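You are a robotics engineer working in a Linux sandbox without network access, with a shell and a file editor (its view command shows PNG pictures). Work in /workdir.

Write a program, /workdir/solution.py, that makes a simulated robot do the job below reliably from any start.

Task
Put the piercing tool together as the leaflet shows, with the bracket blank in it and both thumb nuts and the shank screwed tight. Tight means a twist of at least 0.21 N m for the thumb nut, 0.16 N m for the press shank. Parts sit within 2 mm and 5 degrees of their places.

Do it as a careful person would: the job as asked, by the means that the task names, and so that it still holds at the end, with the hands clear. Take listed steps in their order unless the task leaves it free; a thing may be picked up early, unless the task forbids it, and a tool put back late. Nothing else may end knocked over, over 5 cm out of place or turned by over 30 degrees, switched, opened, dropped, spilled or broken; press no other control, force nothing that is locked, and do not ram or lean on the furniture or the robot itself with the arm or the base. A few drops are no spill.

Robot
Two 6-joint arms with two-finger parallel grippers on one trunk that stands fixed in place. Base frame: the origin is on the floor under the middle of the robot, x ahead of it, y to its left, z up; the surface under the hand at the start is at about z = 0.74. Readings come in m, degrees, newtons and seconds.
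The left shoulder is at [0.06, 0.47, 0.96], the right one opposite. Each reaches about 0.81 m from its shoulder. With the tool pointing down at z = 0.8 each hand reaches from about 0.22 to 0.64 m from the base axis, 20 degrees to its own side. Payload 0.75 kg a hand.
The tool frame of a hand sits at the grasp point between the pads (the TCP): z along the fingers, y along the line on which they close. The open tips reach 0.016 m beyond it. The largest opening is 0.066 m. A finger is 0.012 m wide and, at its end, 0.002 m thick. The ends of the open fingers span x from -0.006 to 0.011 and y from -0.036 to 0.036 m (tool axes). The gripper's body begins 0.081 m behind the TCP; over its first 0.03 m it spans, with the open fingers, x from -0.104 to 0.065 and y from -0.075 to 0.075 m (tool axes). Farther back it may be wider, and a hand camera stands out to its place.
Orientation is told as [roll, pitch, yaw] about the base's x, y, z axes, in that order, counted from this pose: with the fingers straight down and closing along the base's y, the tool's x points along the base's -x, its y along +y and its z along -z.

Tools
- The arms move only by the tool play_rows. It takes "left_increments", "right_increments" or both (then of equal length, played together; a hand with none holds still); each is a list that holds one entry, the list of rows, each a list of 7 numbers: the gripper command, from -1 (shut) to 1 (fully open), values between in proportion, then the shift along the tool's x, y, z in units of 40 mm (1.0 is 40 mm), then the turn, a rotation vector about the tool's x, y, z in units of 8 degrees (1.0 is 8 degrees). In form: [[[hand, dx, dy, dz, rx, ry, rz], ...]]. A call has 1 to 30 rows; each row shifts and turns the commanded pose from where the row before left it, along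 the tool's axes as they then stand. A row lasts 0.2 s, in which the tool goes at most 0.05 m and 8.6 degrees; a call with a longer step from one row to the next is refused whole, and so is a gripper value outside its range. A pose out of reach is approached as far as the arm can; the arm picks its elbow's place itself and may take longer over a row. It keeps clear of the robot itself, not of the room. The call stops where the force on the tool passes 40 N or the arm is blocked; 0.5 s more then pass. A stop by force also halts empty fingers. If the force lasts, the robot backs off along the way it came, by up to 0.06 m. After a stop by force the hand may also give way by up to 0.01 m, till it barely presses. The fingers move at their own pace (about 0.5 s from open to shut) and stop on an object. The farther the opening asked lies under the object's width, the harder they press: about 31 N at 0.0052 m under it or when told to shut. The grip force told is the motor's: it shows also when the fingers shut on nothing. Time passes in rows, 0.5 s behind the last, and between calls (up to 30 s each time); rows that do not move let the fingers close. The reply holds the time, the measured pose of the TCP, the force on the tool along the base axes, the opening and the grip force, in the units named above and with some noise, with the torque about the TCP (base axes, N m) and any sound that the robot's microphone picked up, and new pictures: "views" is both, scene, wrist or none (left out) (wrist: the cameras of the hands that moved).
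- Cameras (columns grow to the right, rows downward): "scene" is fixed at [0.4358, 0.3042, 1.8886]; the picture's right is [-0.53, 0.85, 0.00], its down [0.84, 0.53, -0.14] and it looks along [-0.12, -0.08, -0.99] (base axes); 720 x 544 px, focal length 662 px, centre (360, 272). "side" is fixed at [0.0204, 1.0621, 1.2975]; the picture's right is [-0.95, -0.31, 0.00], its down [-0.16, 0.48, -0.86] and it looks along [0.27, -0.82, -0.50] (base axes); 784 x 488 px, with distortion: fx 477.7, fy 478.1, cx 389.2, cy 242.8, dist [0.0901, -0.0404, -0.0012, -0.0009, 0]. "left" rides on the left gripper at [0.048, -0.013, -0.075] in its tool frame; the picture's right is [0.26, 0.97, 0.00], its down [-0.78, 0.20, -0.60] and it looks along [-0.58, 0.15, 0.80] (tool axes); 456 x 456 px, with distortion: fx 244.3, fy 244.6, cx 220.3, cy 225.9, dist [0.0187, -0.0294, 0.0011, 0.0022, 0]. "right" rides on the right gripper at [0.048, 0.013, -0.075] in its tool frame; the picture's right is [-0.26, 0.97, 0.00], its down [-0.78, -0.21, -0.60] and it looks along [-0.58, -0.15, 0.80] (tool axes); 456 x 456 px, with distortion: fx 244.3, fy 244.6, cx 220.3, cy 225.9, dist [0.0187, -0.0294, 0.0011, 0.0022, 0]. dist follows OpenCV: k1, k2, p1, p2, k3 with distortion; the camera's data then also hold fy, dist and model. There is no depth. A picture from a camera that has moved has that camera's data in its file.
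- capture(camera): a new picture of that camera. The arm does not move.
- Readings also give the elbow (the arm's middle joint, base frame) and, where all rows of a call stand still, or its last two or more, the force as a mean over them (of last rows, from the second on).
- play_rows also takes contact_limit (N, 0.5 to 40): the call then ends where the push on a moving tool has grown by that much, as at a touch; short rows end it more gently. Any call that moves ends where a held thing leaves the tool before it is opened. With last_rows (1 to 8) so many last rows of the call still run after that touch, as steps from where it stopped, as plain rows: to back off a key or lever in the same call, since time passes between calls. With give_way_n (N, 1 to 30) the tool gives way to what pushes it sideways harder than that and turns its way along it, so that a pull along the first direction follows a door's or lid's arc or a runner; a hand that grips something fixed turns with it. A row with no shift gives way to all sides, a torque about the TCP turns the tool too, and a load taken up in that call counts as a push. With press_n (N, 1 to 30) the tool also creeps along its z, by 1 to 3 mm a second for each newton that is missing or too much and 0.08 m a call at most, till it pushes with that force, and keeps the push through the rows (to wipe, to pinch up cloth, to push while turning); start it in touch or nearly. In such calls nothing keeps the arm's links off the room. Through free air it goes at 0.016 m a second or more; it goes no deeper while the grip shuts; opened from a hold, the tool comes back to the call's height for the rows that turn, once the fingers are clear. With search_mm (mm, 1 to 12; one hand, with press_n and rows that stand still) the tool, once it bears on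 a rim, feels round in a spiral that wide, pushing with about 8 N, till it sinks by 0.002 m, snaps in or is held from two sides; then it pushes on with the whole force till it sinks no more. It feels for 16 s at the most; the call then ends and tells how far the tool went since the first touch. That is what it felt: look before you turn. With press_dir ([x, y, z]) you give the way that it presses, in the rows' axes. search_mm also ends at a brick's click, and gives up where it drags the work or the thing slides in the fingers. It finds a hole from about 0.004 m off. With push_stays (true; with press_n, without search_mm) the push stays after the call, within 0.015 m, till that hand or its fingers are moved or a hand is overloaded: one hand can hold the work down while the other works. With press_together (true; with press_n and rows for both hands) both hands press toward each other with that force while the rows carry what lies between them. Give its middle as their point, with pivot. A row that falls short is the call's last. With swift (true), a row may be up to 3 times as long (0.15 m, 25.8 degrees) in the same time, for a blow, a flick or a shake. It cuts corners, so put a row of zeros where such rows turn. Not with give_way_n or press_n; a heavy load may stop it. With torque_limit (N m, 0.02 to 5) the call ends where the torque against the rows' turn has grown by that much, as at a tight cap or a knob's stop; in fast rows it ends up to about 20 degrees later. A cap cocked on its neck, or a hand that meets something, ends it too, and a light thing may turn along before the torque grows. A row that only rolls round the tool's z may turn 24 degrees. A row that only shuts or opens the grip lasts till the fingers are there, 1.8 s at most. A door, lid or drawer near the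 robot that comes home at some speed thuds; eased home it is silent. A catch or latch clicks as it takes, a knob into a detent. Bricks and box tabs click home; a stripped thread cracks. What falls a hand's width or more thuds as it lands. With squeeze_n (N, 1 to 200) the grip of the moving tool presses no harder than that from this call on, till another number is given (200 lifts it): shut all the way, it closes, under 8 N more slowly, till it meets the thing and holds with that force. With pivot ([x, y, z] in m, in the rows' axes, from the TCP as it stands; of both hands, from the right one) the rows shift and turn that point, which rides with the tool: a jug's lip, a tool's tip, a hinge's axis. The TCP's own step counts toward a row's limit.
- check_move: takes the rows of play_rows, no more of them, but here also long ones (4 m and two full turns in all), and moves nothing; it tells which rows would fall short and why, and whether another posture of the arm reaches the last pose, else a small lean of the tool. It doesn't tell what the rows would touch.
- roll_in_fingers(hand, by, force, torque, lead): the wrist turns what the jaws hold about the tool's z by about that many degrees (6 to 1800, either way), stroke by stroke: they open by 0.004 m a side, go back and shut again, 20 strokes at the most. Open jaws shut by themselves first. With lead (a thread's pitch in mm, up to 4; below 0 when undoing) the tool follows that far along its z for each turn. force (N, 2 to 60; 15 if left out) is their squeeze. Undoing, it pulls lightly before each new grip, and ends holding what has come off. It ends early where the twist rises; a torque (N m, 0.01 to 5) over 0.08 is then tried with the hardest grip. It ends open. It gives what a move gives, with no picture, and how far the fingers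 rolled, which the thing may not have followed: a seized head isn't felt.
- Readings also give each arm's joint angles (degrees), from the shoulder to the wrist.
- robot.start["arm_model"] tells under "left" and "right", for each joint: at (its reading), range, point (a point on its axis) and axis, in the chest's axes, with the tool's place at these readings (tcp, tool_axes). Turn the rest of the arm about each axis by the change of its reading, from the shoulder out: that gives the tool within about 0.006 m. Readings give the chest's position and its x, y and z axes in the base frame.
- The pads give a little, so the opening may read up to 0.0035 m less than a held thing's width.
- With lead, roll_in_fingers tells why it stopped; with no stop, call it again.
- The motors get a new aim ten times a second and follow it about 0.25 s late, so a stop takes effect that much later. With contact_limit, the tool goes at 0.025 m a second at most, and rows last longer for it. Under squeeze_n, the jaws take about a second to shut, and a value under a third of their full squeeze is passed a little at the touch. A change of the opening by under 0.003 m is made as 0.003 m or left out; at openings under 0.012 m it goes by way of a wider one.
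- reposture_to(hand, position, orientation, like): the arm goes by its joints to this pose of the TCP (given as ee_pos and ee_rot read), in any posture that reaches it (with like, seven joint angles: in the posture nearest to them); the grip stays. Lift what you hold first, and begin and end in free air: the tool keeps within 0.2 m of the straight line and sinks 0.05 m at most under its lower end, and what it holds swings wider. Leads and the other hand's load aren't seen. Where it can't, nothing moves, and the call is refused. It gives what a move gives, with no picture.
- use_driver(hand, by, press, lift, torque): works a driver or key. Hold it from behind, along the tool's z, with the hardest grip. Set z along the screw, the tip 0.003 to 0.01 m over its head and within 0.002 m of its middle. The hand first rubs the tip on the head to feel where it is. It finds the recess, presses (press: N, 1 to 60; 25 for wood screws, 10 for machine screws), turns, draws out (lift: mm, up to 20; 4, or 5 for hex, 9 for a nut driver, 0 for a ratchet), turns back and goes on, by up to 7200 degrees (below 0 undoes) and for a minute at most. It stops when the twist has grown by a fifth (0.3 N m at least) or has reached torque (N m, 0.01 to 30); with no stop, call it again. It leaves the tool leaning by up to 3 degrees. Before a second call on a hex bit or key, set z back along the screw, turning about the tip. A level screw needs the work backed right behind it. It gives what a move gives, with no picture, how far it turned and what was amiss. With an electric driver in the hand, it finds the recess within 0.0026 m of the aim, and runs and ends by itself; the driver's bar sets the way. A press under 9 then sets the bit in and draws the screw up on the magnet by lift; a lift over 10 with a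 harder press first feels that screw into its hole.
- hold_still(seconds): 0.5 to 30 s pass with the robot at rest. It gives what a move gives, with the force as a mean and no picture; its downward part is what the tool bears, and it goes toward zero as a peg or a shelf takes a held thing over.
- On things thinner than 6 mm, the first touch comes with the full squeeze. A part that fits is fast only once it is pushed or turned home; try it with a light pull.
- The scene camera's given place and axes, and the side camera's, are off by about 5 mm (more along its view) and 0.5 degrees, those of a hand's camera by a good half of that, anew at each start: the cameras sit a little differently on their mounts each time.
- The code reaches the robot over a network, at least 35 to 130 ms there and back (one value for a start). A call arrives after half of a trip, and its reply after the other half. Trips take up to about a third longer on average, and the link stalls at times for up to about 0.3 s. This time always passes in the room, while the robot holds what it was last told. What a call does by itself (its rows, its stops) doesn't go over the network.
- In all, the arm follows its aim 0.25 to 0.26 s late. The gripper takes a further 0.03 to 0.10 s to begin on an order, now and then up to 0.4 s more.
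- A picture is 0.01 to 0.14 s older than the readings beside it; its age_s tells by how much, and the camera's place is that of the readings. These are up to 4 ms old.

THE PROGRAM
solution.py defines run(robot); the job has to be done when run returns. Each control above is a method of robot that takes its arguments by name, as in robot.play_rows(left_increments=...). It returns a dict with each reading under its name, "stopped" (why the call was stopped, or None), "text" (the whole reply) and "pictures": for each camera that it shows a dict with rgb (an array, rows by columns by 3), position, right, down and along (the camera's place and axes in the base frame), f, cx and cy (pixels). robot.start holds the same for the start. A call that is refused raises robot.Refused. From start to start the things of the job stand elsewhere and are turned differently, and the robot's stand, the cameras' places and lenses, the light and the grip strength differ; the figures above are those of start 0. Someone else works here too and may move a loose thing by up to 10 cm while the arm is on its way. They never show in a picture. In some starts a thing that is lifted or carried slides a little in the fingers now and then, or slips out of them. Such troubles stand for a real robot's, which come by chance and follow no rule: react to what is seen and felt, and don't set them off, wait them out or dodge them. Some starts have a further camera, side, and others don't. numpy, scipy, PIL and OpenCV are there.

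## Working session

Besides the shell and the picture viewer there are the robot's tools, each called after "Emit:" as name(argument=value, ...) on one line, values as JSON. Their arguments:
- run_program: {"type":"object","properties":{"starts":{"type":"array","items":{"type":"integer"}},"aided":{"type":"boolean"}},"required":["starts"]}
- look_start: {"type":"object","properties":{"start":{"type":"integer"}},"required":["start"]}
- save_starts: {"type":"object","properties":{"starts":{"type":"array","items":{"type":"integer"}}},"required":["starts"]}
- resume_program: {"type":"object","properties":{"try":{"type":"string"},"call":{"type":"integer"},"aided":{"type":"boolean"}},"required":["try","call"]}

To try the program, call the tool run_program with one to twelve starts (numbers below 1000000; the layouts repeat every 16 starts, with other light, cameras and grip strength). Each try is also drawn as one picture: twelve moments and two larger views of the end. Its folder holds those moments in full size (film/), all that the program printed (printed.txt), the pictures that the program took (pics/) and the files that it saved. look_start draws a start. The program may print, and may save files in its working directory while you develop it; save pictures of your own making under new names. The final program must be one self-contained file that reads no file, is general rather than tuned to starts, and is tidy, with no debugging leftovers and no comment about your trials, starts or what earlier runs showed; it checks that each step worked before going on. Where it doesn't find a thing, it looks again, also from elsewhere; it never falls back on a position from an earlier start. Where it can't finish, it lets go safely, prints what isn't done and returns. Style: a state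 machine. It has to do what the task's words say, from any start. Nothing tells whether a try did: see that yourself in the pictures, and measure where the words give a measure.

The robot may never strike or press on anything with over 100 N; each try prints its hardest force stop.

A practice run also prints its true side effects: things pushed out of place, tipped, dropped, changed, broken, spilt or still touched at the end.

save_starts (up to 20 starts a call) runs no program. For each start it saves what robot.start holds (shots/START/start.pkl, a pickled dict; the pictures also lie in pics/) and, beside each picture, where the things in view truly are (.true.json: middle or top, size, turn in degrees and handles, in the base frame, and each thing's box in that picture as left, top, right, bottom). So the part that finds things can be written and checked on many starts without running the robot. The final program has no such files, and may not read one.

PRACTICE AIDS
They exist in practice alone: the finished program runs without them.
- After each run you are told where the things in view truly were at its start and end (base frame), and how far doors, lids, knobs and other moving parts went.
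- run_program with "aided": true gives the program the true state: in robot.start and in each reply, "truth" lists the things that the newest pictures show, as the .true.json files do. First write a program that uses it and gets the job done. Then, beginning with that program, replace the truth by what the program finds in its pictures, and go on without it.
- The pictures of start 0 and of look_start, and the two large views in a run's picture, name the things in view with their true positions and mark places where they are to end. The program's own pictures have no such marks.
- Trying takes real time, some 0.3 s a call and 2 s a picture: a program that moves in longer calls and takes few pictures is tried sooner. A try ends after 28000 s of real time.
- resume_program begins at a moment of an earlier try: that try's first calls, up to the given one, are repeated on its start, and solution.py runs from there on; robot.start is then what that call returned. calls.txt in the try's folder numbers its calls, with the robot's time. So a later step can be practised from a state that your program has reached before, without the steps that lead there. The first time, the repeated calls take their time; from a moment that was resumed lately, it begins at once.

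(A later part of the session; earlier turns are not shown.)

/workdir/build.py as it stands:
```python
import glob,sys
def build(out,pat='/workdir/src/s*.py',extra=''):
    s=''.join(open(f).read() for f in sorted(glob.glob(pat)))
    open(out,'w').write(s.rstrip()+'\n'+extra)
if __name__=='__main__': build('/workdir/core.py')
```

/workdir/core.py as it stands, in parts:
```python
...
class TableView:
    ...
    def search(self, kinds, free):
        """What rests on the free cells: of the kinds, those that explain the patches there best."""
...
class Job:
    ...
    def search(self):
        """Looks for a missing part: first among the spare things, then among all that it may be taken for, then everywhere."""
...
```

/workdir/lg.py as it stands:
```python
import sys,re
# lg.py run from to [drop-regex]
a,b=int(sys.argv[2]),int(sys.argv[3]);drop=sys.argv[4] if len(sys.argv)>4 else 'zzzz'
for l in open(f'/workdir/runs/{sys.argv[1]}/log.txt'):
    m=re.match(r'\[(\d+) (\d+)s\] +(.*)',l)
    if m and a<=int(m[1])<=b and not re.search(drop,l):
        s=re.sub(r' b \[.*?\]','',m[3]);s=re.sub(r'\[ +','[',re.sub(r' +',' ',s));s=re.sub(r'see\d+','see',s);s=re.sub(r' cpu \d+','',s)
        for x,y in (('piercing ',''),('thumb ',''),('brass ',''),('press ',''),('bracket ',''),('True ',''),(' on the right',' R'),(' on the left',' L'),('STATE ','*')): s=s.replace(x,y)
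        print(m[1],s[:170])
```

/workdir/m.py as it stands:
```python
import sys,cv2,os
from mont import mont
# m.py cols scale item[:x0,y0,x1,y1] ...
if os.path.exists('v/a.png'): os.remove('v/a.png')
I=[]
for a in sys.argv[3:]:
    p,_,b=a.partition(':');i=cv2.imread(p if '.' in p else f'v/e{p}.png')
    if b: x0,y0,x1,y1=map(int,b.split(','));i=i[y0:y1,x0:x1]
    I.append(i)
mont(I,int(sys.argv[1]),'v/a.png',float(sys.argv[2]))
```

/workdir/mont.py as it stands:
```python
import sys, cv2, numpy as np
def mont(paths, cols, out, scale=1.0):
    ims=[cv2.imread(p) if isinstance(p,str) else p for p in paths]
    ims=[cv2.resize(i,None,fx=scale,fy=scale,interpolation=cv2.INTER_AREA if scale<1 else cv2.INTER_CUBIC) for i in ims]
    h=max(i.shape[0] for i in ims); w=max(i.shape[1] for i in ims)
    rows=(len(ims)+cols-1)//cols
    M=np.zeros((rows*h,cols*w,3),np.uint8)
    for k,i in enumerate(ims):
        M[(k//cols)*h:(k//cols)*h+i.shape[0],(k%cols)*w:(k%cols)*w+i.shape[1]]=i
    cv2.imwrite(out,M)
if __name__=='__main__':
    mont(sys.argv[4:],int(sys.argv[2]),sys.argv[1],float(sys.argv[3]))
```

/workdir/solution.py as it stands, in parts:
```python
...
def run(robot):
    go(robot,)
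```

```bash
cd /workdir && cat src/s35_fit.py | sed -n 1,97p; python - <<'EOF'
import glob,re,collections
for f in sorted(glob.glob('/workdir/runs/0[23]*_start*/log.txt')):
    L=open(f).read().split('\n')
    for i,l in enumerate(L):
        if 'STATE pick' in l:
            S=[x for x in L[i+1:i+12] if ' see' in x and ' base ' not in x]
            if S:
                m=re.search(r'see(\d+) (.*?) (True|False) ([\d.]+)',S[0])
                if float(m.group(4))<.56: print(f.split('/')[-2],*m.groups(),end=' | ')
EOF
```

```text
# ------------------------------------------------------------------ fitting a shape's edges to a picture

class Outline:
    """The edges that a shape at the pose T (camera's frame) should show, with their motion in the picture."""

    def __init__(self, picture, shape, T, hidden):
        self.picture, self.shape = picture, shape
        eye = inverse(T)[:3, 3]
        points, tangents = shape.edges(eye)
        seen = carry(T, points)
        keep = np.nonzero((seen[:, 2] > 15 * MM) & picture.covers(picture.project(seen), 4))[0]
        keep = keep[~shape.hides(points[keep], eye)]
        keep = keep[~hidden(seen[keep])]
        self.points, self.tangents = points[keep], tangents[keep]
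        self.move_to(T)
        self.in_view = self.spans.sum() >= 20

    def move_to(self, T):
        self.pose = T
        seen = carry(T, self.points)
        self.pixels = self.picture.project(seen)
        slopes = np.stack([self.picture.project(seen + 1e-5 * axis) - self.pixels for axis in np.eye(3)], 2) / 1e-5
        run = np.einsum("nij,nj->ni", slopes, self.tangents @ T[:3, :3].T) * self.shape.spacing * MM
        self.spans = np.linalg.norm(run, axis=1) + 1e-9
        self.normals = run[:, ::-1] * [-1, 1] / self.spans[:, None]
        self.motion = np.concatenate([slopes, np.cross((seen - T[:3, 3])[:, None], slopes)], 2)
        self.across = np.einsum("ni,nij->nj", self.normals, self.motion)

    def likely_steps(self, root, count):
        """The best distinct steps of a grid over the spread root @ root.T, and whether that grid was coarse."""
        picks = np.searchsorted(np.cumsum(self.spans), (np.arange(110) + 0.5) / 110 * self.spans.sum())
        _, sizes, ways = np.linalg.svd(self.across[picks] @ root / np.sqrt(len(picks)), full_matrices=False)
        stride = 0.9
        while np.prod(2 * np.floor(3.2 * sizes / stride) + 1) > 40000:
            stride *= 1.1
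        reach = np.floor(3.2 * sizes / stride)
        grid = np.stack(np.meshgrid(*[np.arange(-n, n + 1) for n in reach]), -1).reshape(-1, 6)
        steps = grid * stride / np.maximum(sizes, 1e-9)
        inside = (steps ** 2).sum(1) < 3.6 ** 2
        grid, steps = grid[inside], steps[inside] @ ways
        shifts = (steps.astype(np.float32) @ (self.motion[picks] @ root).reshape(-1, 6).T.astype(np.float32))
        spots = (shifts + (self.pixels[picks].ravel() + 0.5).astype(np.float32)).astype(np.int32)
        turn = np.round(np.arctan2(self.normals[picks, 1], self.normals[picks, 0]) / (np.pi / 8)).astype(int) % 8
        merit = self.picture.ridges(self.shape.shading)[
            turn, spots[:, 1::2].clip(0, self.picture.height - 1), spots[:, ::2].clip(0, self.picture.width - 1)].mean(1)
        merit -= 0.005 * (steps ** 2).sum(1)
        best = []
        while len(best) < count and merit.max() > max(0.05, 0.75 * (best[0][0] if best else 0)):
            k = merit.argmax()
            best.append((merit[k], steps[k]))
            merit[((grid - grid[k]) ** 2).sum(1) * stride ** 2 < 4] = -1
        return [step for _, step in best] or [np.zeros(6)], stride > 1.3

    def settle(self, expected, root, reaches):
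        """Moves the pose onto the picture's edges; sets share, the part of the outline that was found."""
        for reach in reaches:
            offsets, sure = self.picture.nearest_edges(self.pixels, self.normals, reach, self.shape.shading)
            weights = sure * np.minimum(self.spans / 4, 1) / 0.35 ** 2 / (1 + (offsets / (0.4 * reach)) ** 2) ** 2
            self.information = self.across.T @ (self.across * weights[:, None])
            self.pull = self.across.T @ (weights * offsets) + self.information @ between(expected, self.pose)
            self.deviation = np.linalg.solve(np.eye(6) + root.T @ self.information @ root, root.T @ self.pull)
            self.found = sure * np.exp(-0.5 * (offsets / 0.8) ** 2)
            self.move_to(nudged(expected, root @ self.deviation))
        self.share = float(self.found @ self.spans / self.spans.sum())
        self.merit = self.share - 0.004 * self.deviation @ self.deviation
        return self

    @property
    def explained(self):
        """About how many pixels of the picture's edges it accounts for; edges that fall together count once."""
        mask, half = np.zeros((self.picture.height, self.picture.width), np.uint8), self.normals[:, ::-1] * [0.5, -0.5] * self.spans[:, None]
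        strokes = np.stack([self.pixels - half, self.pixels + half], 1)[self.found > 0.4]
        cv2.polylines(mask, np.round(16 * strokes).astype(np.int32), False, 1, 3, cv2.LINE_8, 4)
        return mask.sum() / 5


def fit_outline(picture, shape, expected, spread, hidden):
    """The outline that fits best near the expected pose, or None where too little of it is in view."""
    values, vectors = np.linalg.eigh(spread)
    root = vectors * np.sqrt(np.maximum(values, 0))

    def settled(T, reaches):
        outline = Outline(picture, shape, T, hidden)
        return outline.settle(expected, root, reaches) if outline.in_view else None

    centre, best = Outline(picture, shape, expected, hidden), None
    for scale in (1.0, 0.3):
        if not centre.in_view:
            break
        steps, coarse = centre.likely_steps(scale * root, 4)
        rivals = [settled(nudged(centre.pose, scale * root @ step), (3, 2, 2, 1.5)) for step in steps] + [best]
        centre = best = max(filter(None, rivals), key=lambda outline: outline.merit, default=None)
        if best is None or not coarse:
            break
    return best and settled(best.pose, (2, 1.5, 1.5))


026_start16 132 die bush False 0.02 | 027_start17 291 die spring True 0.24 | 027_start18 1033 piercing punch True 0.43 | 027_start18 1071 piercing punch True 0.43 | 027_start18 2200 press shank False 0.31 | 027_start18 2220 press shank False 0.31 | 027_start18 2227 press shank False 0.28 | 027_start18 2234 press shank False 0.31 | 027_start18 2266 press shank False 0.21 | 027_start18 2273 press shank False 0.34 | 027_start20 396 piercing punch True 0.54 | 027_start20 463 piercing punch True 0.42 | 027_start20 859 thumb nut True 0.51 | 027_start27 416 piercing punch True 0.51 | 027_start27 458 piercing punch True 0.41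 | 027_start34 682 piercing punch True 0.45 | 032_start21 273 piercing punch True 0.54 | 032_start24 39 die plate False 0.09 | 032_start24 515 piercing punch True 0.45 | 032_start25 30 die plate False 0.06 | 032_start44 503 piercing punch True 0.34 | 032_start44 521 piercing punch False 0.33 | 032_start46 506 piercing punch True 0.34 | 032_start50 796 piercing punch True 0.46 | 
```

```bash
cd /workdir && python - <<'EOF'
import cv2,numpy as np
from t_plan import *
ims=[]
for r,n in (('027_start18',1033),('027_start20',463),('027_start27',458),('032_start24',515),('032_start46',506),('032_start50',796),('027_start18',2200),('027_start18',2227),('027_start18',2273),('027_start20',859),('027_start17',291),('032_start44',521)):
    a=cv2.imread(f'runs/{r}/w/o{n}.jpg')[100:660,100:660].copy();cv2.putText(a,f'{r[4:]} {n}',(5,30),0,.9,(0,255,255),2);ims.append(cv2.resize(a,(380,380),interpolation=cv2.INTER_AREA))
cv2.imwrite('v/a.png',np.vstack([np.hstack(ims[i:i+4]) for i in (0,4,8)]))
EOF
```

```text
(no output)
```

View /workdir/v/a.png

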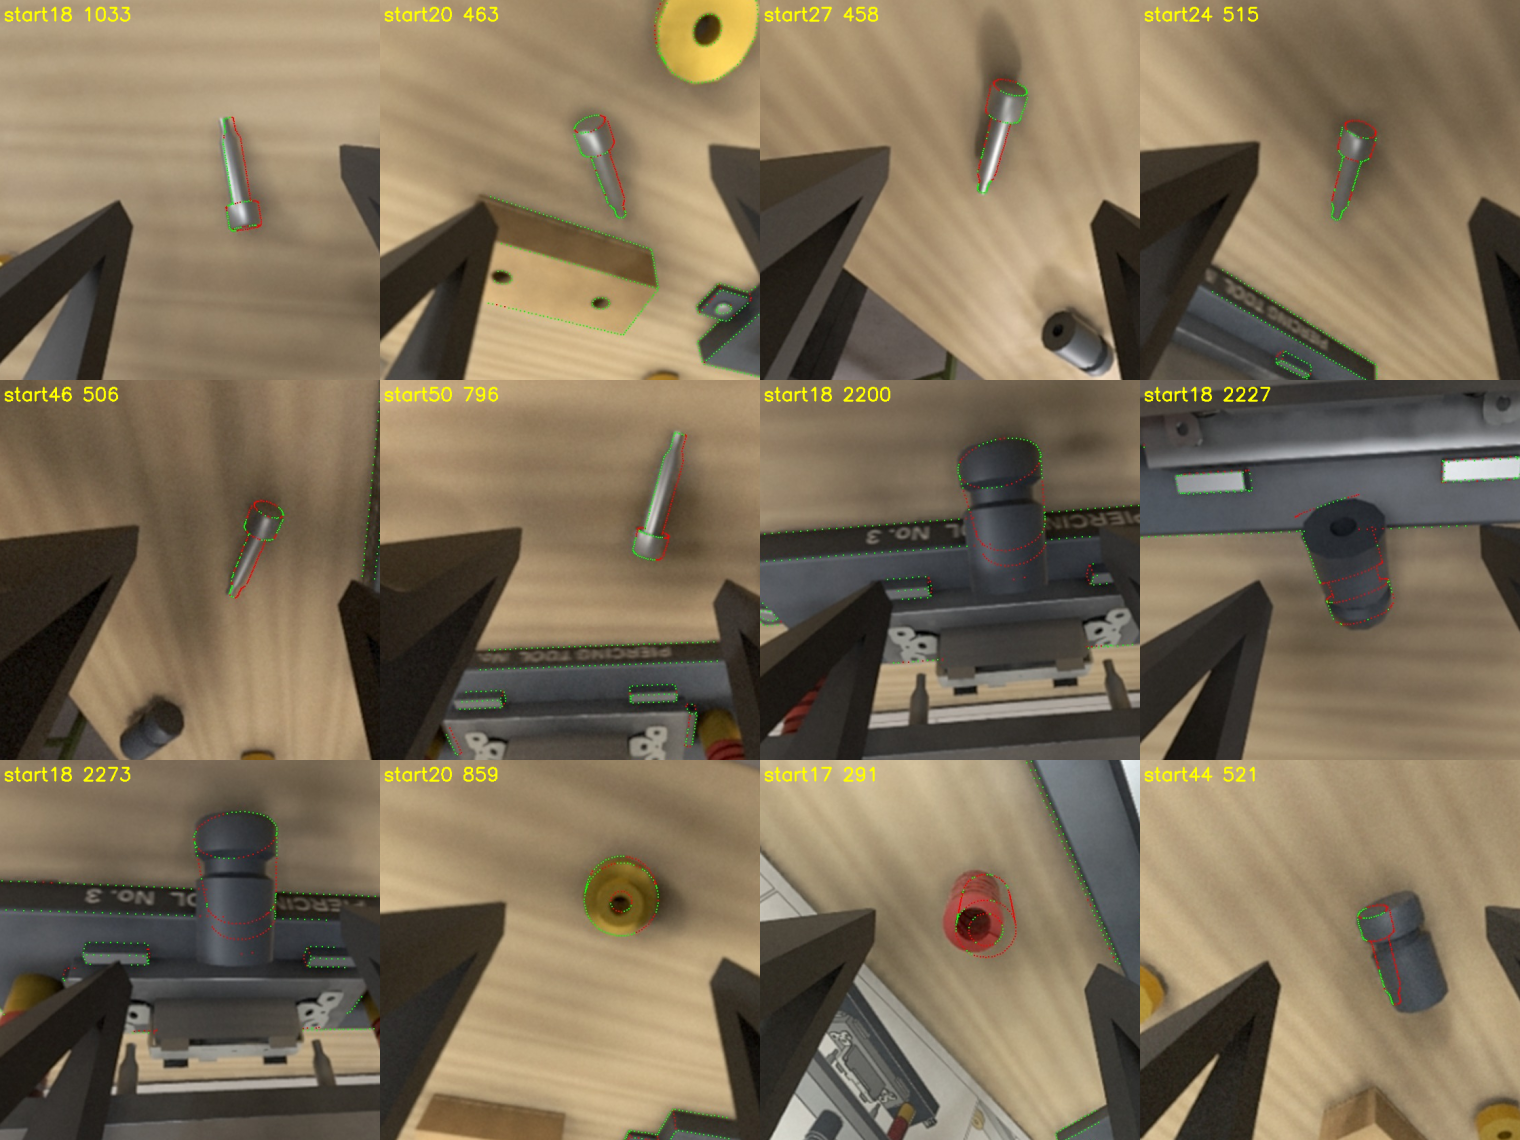

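```bash
cd /workdir && grep -E "STATE (check|pick|set_down|recover).*nut on the left|Trouble|survey.*nut" runs/027_start20/log.txt runs/032_start22/log.txt | cut -c1-170 | tail -22; python - <<'EOF'
import re,subprocess
o=[]
for r in ('027_start20','032_start22'):
    L=open(f'/workdir/runs/{r}/log.txt').read().split('\n')
    for key in ('STATE check thumb nut on the left','STATE check press'):
        i=max(k for k,l in enumerate(L) if key in l);n=[re.search(r'see(\d+)',l).group(1) for l in L[i:i+8] if ' see' in l][0];o.append(f'runs/{r}/w/o{n}.jpg')
print(o);subprocess.run(['python','m.py','2','0.75']+o,cwd='/workdir')
EOF
```

```text
runs/027_start20/log.txt:[1 0s]    survey1 3.1s + leaflet(714,302,-90) base(490,207,-90) die plate(365,394,120) nut(582,88) die spring(605,380) die spring(293,536) shank/
runs/027_start20/log.txt:[7 17s]    survey7 2.5s + top plate(592,-183,45) punch plate(529,529,91) block(492,-17,90) blank(432,622,-164) shank/(341,-145,-107) nut(375,-8) 
runs/027_start20/log.txt:[25 78s]    survey25 2.7s + top plate(588,-182,45) punch plate(523,528,91) die plate(366,410,120) block(488,-17,90) blank(425,622,-164) shank/(33
runs/027_start20/log.txt:[798 1207s] STATE pick thumb nut on the left cpu 65
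runs/027_start20/log.txt:[814 1231s] STATE set_down thumb nut on the left cpu 66
runs/027_start20/log.txt:[815 1235s] PRINT Trouble: stopped in row 17 (left hand): the held thing left the tool; the commanded pose is now the measured one
runs/027_start20/log.txt:[815 1235s] STATE recover thumb nut on the left cpu 66
runs/027_start20/log.txt:[823 1249s]    survey823 0.3s + nut(278,-90) - 
runs/027_start20/log.txt:[823 1249s] STATE pick thumb nut on the left cpu 67
runs/027_start20/log.txt:[842 1274s] STATE set_down thumb nut on the left cpu 68
runs/027_start20/log.txt:[855 1297s] STATE pick thumb nut on the left cpu 69
runs/027_start20/log.txt:[1062 1519s] STATE check thumb nut on the left cpu 73
runs/032_start22/log.txt:[5 14s]    survey5 4.9s + leaflet(629,81,-90) base(436,106,-90) top plate(479,-350,5) punch plate(449,567,171) die plate(282,180,135) block(434,-
runs/032_start22/log.txt:[23 83s]    survey23 2.5s + top plate(482,-351,5) punch plate(454,559,171) die plate(286,178,135) block(437,-116,90) blank(483,335,89) shank/(601
runs/032_start22/log.txt:[784 1210s] STATE pick thumb nut on the left cpu 61
runs/032_start22/log.txt:[798 1230s] STATE set_down thumb nut on the left cpu 62
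runs/032_start22/log.txt:[799 1233s] PRINT Trouble: stopped in row 6 (right hand): the held thing left the tool; the commanded pose is now the measured one
runs/032_start22/log.txt:[799 1233s] STATE recover thumb nut on the left cpu 62
runs/032_start22/log.txt:[807 1245s]    survey807 0.2s + nut(303,-63) - 
runs/032_start22/log.txt:[807 1245s] STATE pick thumb nut on the left cpu 62
runs/032_start22/log.txt:[1036 1492s] STATE check thumb nut on the left cpu 67
['runs/027_start20/w/o1064.jpg', 'runs/027_start20/w/o1292.jpg', 'runs/032_start22/w/o1038.jpg', 'runs/032_start22/w/o1287.jpg']
```

View /workdir/v/a.png

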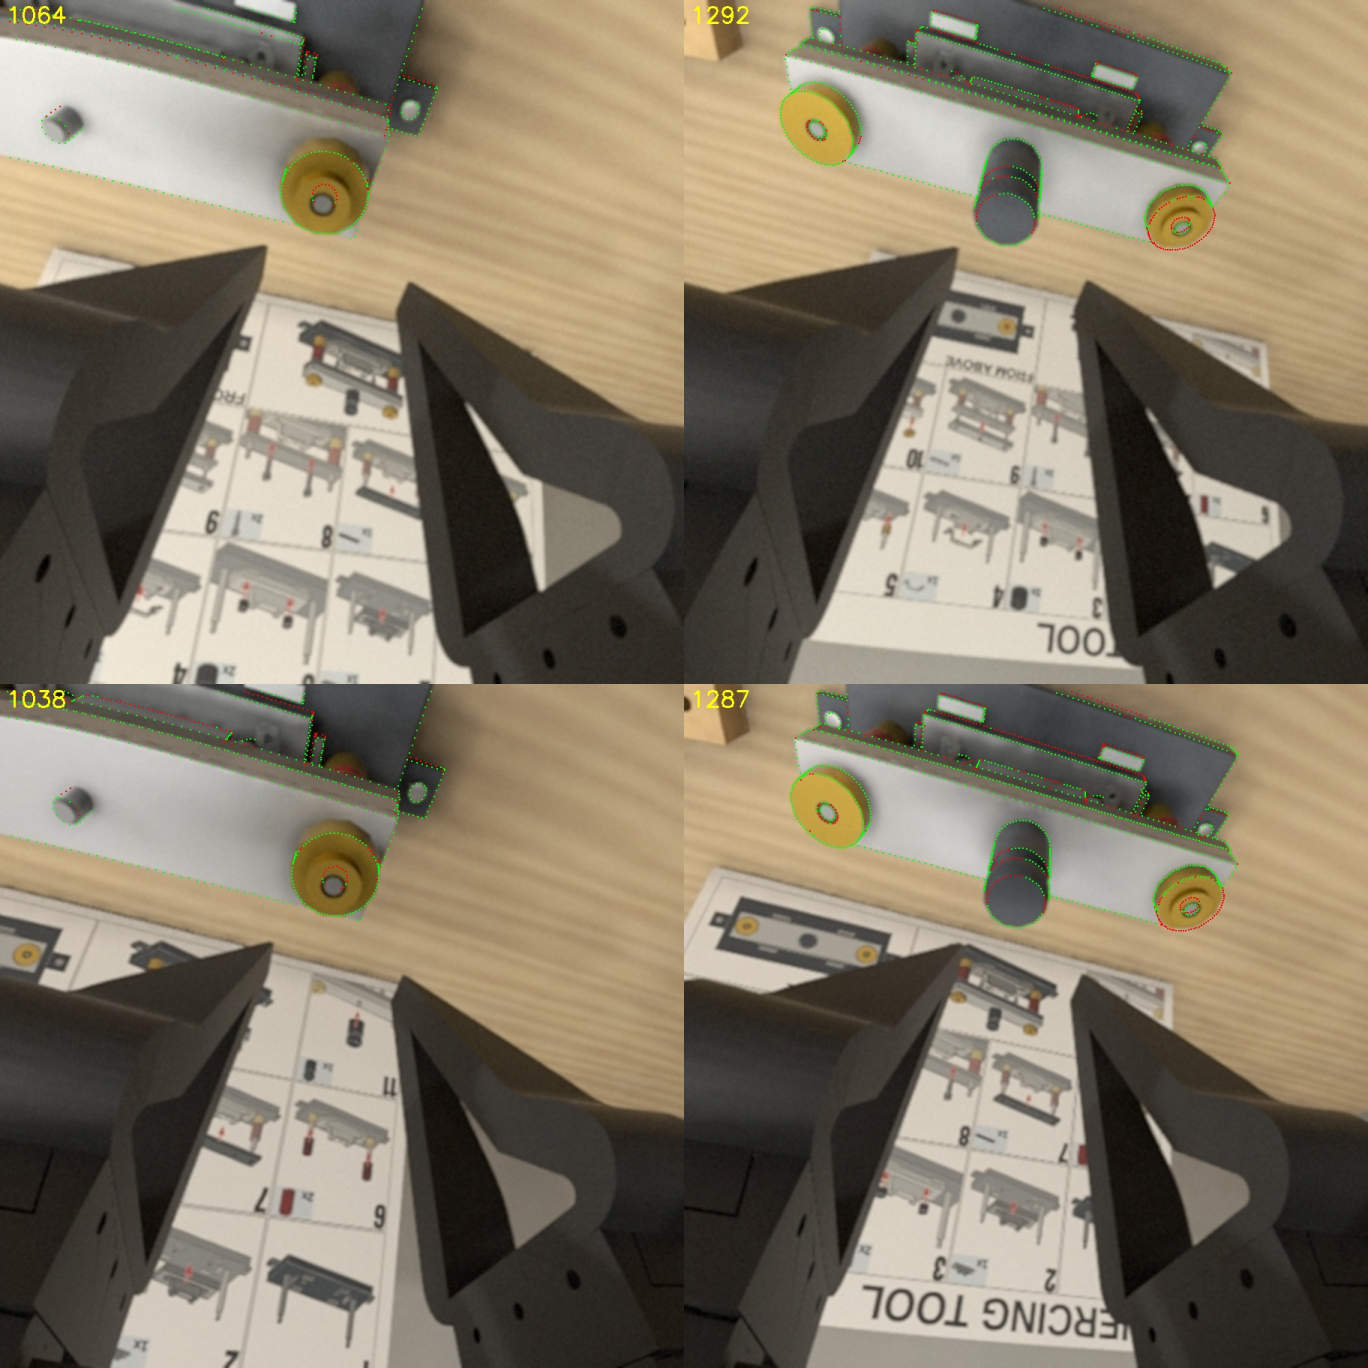

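```bash
cd /workdir && cat src/s20_shape.py; python lg.py 032_start22 793 808 'see (base|die|punch|top)' | cut -c1-150;  python lg.py 027_start20 809 816 'see (base|die|punch|top)' | cut -c1-150; python lg.py 032_start21 143 160 'see (base|die|punch|top)' | cut -c1-150
```

```text
# ------------------------------------------------------------------ shapes

def rectangle(x0, x1, y0, y1, z):
    return np.array([[x0, y0, z], [x1, y0, z], [x1, y1, z], [x0, y1, z]], float)


def ring(x, y, z, radius, count):
    a = np.arange(count) * 2 * np.pi / count
    return np.stack([x + radius * np.cos(a), y + radius * np.sin(a), np.full(count, float(z))], 1)


class Shape:
    """The edges that a thing shows and the convex solids that it fills; built in mm, kept in m."""

    def __init__(self, spacing=2.0, shading=1.0):
        self.spacing = spacing
        self.shading = shading  # how much brightness counts beside colour in finding the edges
        self.points = np.zeros((0, 3))
        self.tangents = np.zeros((0, 3))
        self.cones = []
        self.solids = []

    def _add_edge(self, points, tangents):
        self.points = np.vstack([self.points, points * MM])
        self.tangents = np.vstack([self.tangents, tangents])

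    def _shares(self, span):
        count = int(span / self.spacing + 0.137) + 1
        return (np.arange(count)[:, None] + 0.5) / count

    def line(self, a, b):
        a, b = np.array(a, float), np.array(b, float)
        shares = self._shares(length(b - a))
        self._add_edge(a + shares * (b - a), np.tile((b - a) / length(b - a), (len(shares), 1)))
        return self

    def loop(self, corners):
        for a, b in zip(corners, np.roll(corners, -1, 0)):
            self.line(a, b)
        return self

    def circle(self, x, y, z, radius):
        unit = ring(0, 0, 0, 1, max(12, len(self._shares(2 * np.pi * radius))))
        self._add_edge([x, y, z] + radius * unit, np.cross(UP, unit))
        return self

    def solid(self, corners):
        corners = np.asarray(corners, float) * MM
        planes = ConvexHull(corners).equations
        first = np.unique(planes.round(7), axis=0, return_index=True)[1]
        self.solids.append((corners, planes[first]))
        return self

    def prism(self, bottom, top):
        for a, b in zip(bottom, top):
            self.line(a, b)
        return self.loop(bottom).loop(top).solid(np.vstack([bottom, top]))

    def box(self, x0, x1, y0, y1, z0, z1):
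        return self.prism(rectangle(x0, x1, y0, y1, z0), rectangle(x0, x1, y0, y1, z1))

    def cone(self, z0, r0, z1, r1, x=0.0, y=0.0, rims=(True, True)):
        for z, r, shown in ((z0, r0, rims[0]), (z1, r1, rims[1])):
            if shown:
                self.circle(x, y, z, r)
        shares = self._shares(z1 - z0)
        self.cones.append((np.array([x, y, z0, r0, z1, r1]) * MM, shares))
        return self.solid(np.vstack([ring(x, y, z0, r0, 16), ring(x, y, z1, r1, 16)]))

    def edges(self, eye):
        """Points and tangents of all edges, with the outlines of round parts as seen from eye."""
        points, tangents = [self.points], [self.tangents]
        for (x, y, z0, r0, z1, r1), shares in self.cones:
            dx, dy = eye[0] - x, eye[1] - y
            cosine = (r0 + (r1 - r0) * (eye[2] - z0) / (z1 - z0)) / max(np.hypot(dx, dy), 1e-9)
            if abs(cosine) >= 1:
                continue
            for side in (1, -1):
                a = np.arctan2(dy, dx) + side * np.arccos(cosine)
                low = np.array([x + r0 * np.cos(a), y + r0 * np.sin(a), z0])
                high = np.array([x + r1 * np.cos(a), y + r1 * np.sin(a), z1])
                points.append(low + shares * (high - low))
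                tangents.append(np.tile((high - low) / length(high - low), (len(shares), 1)))
        return np.vstack(points), np.vstack(tangents)

    def hides(self, points, eye, grown=0.0):
        """Which of the points lie behind or in one of the solids as seen from eye."""
        hidden = np.zeros(len(points), bool)
        spans = np.linalg.norm(points - eye, axis=1)
        rays = (points - eye) / spans[:, None]
        for corners, planes in self.solids:
            middle = corners.mean(0)
            size = np.linalg.norm(corners - middle, axis=1).max() + 2 * grown
            near = ~hidden & (length(middle - eye) ** 2 - (rays @ (middle - eye)) ** 2 < size ** 2)
            if near.any():
                rate = rays[near] @ planes[:, :3].T
                meet = (grown - planes[:, :3] @ eye - planes[:, 3]) / np.where(np.abs(rate) < 1e-12, 1e-12, rate)
                enter = np.where(rate <= -1e-12, meet, 0).max(1)
                leave = np.minimum(np.where(rate > -1e-12, meet, np.inf).min(1), spans[near])
                hidden[near] = leave - np.maximum(enter, 0) > 0.3 * MM
        return hidden

    def corners(self):
        return np.vstack([corners for corners, _ in self.solids])

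    def middle(self):
        return (self.corners.min(0) + self.corners.max(0)) / 2

    def radius(self):
        return np.linalg.norm(self.corners - self.middle, axis=1).max()


793 see nut 0.75 n439 d2.5 [-0.1 0.5 1.2 0.3 0.6 -0. ]
794 move r 1.6 off [1.1 2.2 1.8 0.2 -0.1 -0.4] F [-2.2 -2.1 0.1] 
795 move r 3.1 off [-0.7 -0. -0.6 -0.2 0.4 -0.4] F [1.8 2.6 -2.5] 
796 grip r 0.0 -> 27.0 21.1 
796 *lift nut L
797 move r 16.1 off [0.7 0.4 -0.6 0.2 -0.2 -0. ] F [0.4 -0.2 -2.3] 
798 see nut 0.80 n323 d1.0 [-2.4 0.1 0.3 -0.3 -0.2 -0. ]
798 *set_down nut L
799 reply play_rows ['stopped in row 6 (right hand): the held thing left the tool; the commanded pose is now the measured one']
799 move r 98.6 off [-1.9 -3.7 16.3 -0.6 0. 0.3] F [0.6 0.7 1.4] stopped in row 6 (
799 PRINT Trouble: stopped in row 6 (right hand): the held thing left the tool; the commanded pose is now the measured one
799 *recover nut L
802 grip r 34.4 -> 33.8 0.1 
803 move r 9.9 off [-0.1 -0. -1.7 -0.1 0. 0. ] F [0. 0.7 -1.8] 
803 *choose nut L
805 move r 748.1 off [-2.6 2. 2.1 -0.3 0.1 -0.5] F [0.6 -2.7 1.5] 
807 survey807 0.2s + nut(303,-63) - 
807 plan nut(303,-63) left lean -0 cost 1.1 stop None
807 *pick nut L
808 grip l 66.0 -> 65.9 0.0 
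809 see nut 0.82 n396 d1.4 [-0.3 0. 1. -0.1 0. 0. ]
810 move l 1.9 off [0.5 -0.4 0.5 -0.2 -0.2 0.1] F [-2.5 2.3 -1.6] 
811 grip l 0.0 -> 29.0 32.8 
811 *lift nut L
812 move l 16.0 off [-0.9 0. -2.8 -0.1 0.1 0.1] F [3.8 -2.9 -3.1] 
814 see nut 0.87 n312 d0.6 [-1.4 0.1 -0.9 -0.1 -0.9 0.1]
814 *set_down nut L
815 reply play_rows ['stopped in row 17 (left hand): the held thing left the tool; the commanded pose is now the measured one']
815 move l 322.1 off [-0.9 -0.4 2.9 -0.1 -0.1 -0.1] F [1.1 0.2 0.7] stopped in row 17 
815 PRINT Trouble: stopped in row 17 (left hand): the held thing left the tool; the commanded pose is now the measured one
815 *recover nut L
143 move l 5.0 off [-1.6 -0.4 -0.1 -0.2 0.4 0.1] F [-1.7 -0.5 0.7] 
144 see blank 0.81 n938 d1.6 [-0.1 -0.2 1.2 -0.1 0. 0. ]
145 move l 1.6 off [0.6 0.5 0.7 0.1 0. 0. ] F [-2. -0.7 -0.6] 
146 grip l 0.0 -> 10.3 32.6 
146 *lift blank
147 move l 16.0 off [0.2 -0.5 -0.6 -0.2 0.1 -0.1] F [0.3 0.2 -2.6] 
148 see blank 0.79 n733 d0.3 [-0.4 -0.1 -0.3 0.1 0. 0. ]
148 *bring blank
149 reply play_rows ['stopped in row 10 (left hand): the held thing left the tool; the commanded pose is now the measured one']
149 move l 495.0 off [29.7 302.2 80.3 1.9 0.9 -9.7] F [-0.6 0.3 -0.2] stopped in row 10 
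149 PRINT Trouble: stopped in row 10 (left hand): the held thing left the tool; the commanded pose is now the measured one
149 *recover blank
151 grip l 23.0 -> 23.0 0.0 
152 *choose blank
153 move l 543.1 off [4.2 1.5 -2.9 -0.2 -0.1 -0.4] F [0.5 3.5 0.4] 
155 survey155 0.7s + blank(486,519,-20) - 
155 plan blank(240,110,91) None
155 plan blank(241,222,91) left SKEW lean -44 cost 17.0 stop (0, array([325., 196., 90.]))
155 plan blank(238,-241,91) None
155 plan blank(242,346,89) left SKEW lean 26 cost 12.4 stop None
155 plan blank(486,519,-20) left lean -0 cost 1.4 stop None
155 *pick blank
156 grip l 66.0 -> 66.0 0.0 
157 move l 524.7 off [0.4 0.1 0.3 -0. -0.1 0.4] F [-2.8 -0.8 0.5] 
158 see blank 0.91 n732 d2.1 [-2.6 -0.8 1.5 0.1 0.3 -0.2]
158 see punch plate 0.95 n577 d2.8 [-1.2 -0. 0.8 -0. -0.4 -0.1]
159 grip l 20.5 -> 20.8 0.1 
160 move l 23.6 off [-1.5 0.2 -0.1 0.1 0.1 -0. ] F [0.4 0.3 1.9] 
```

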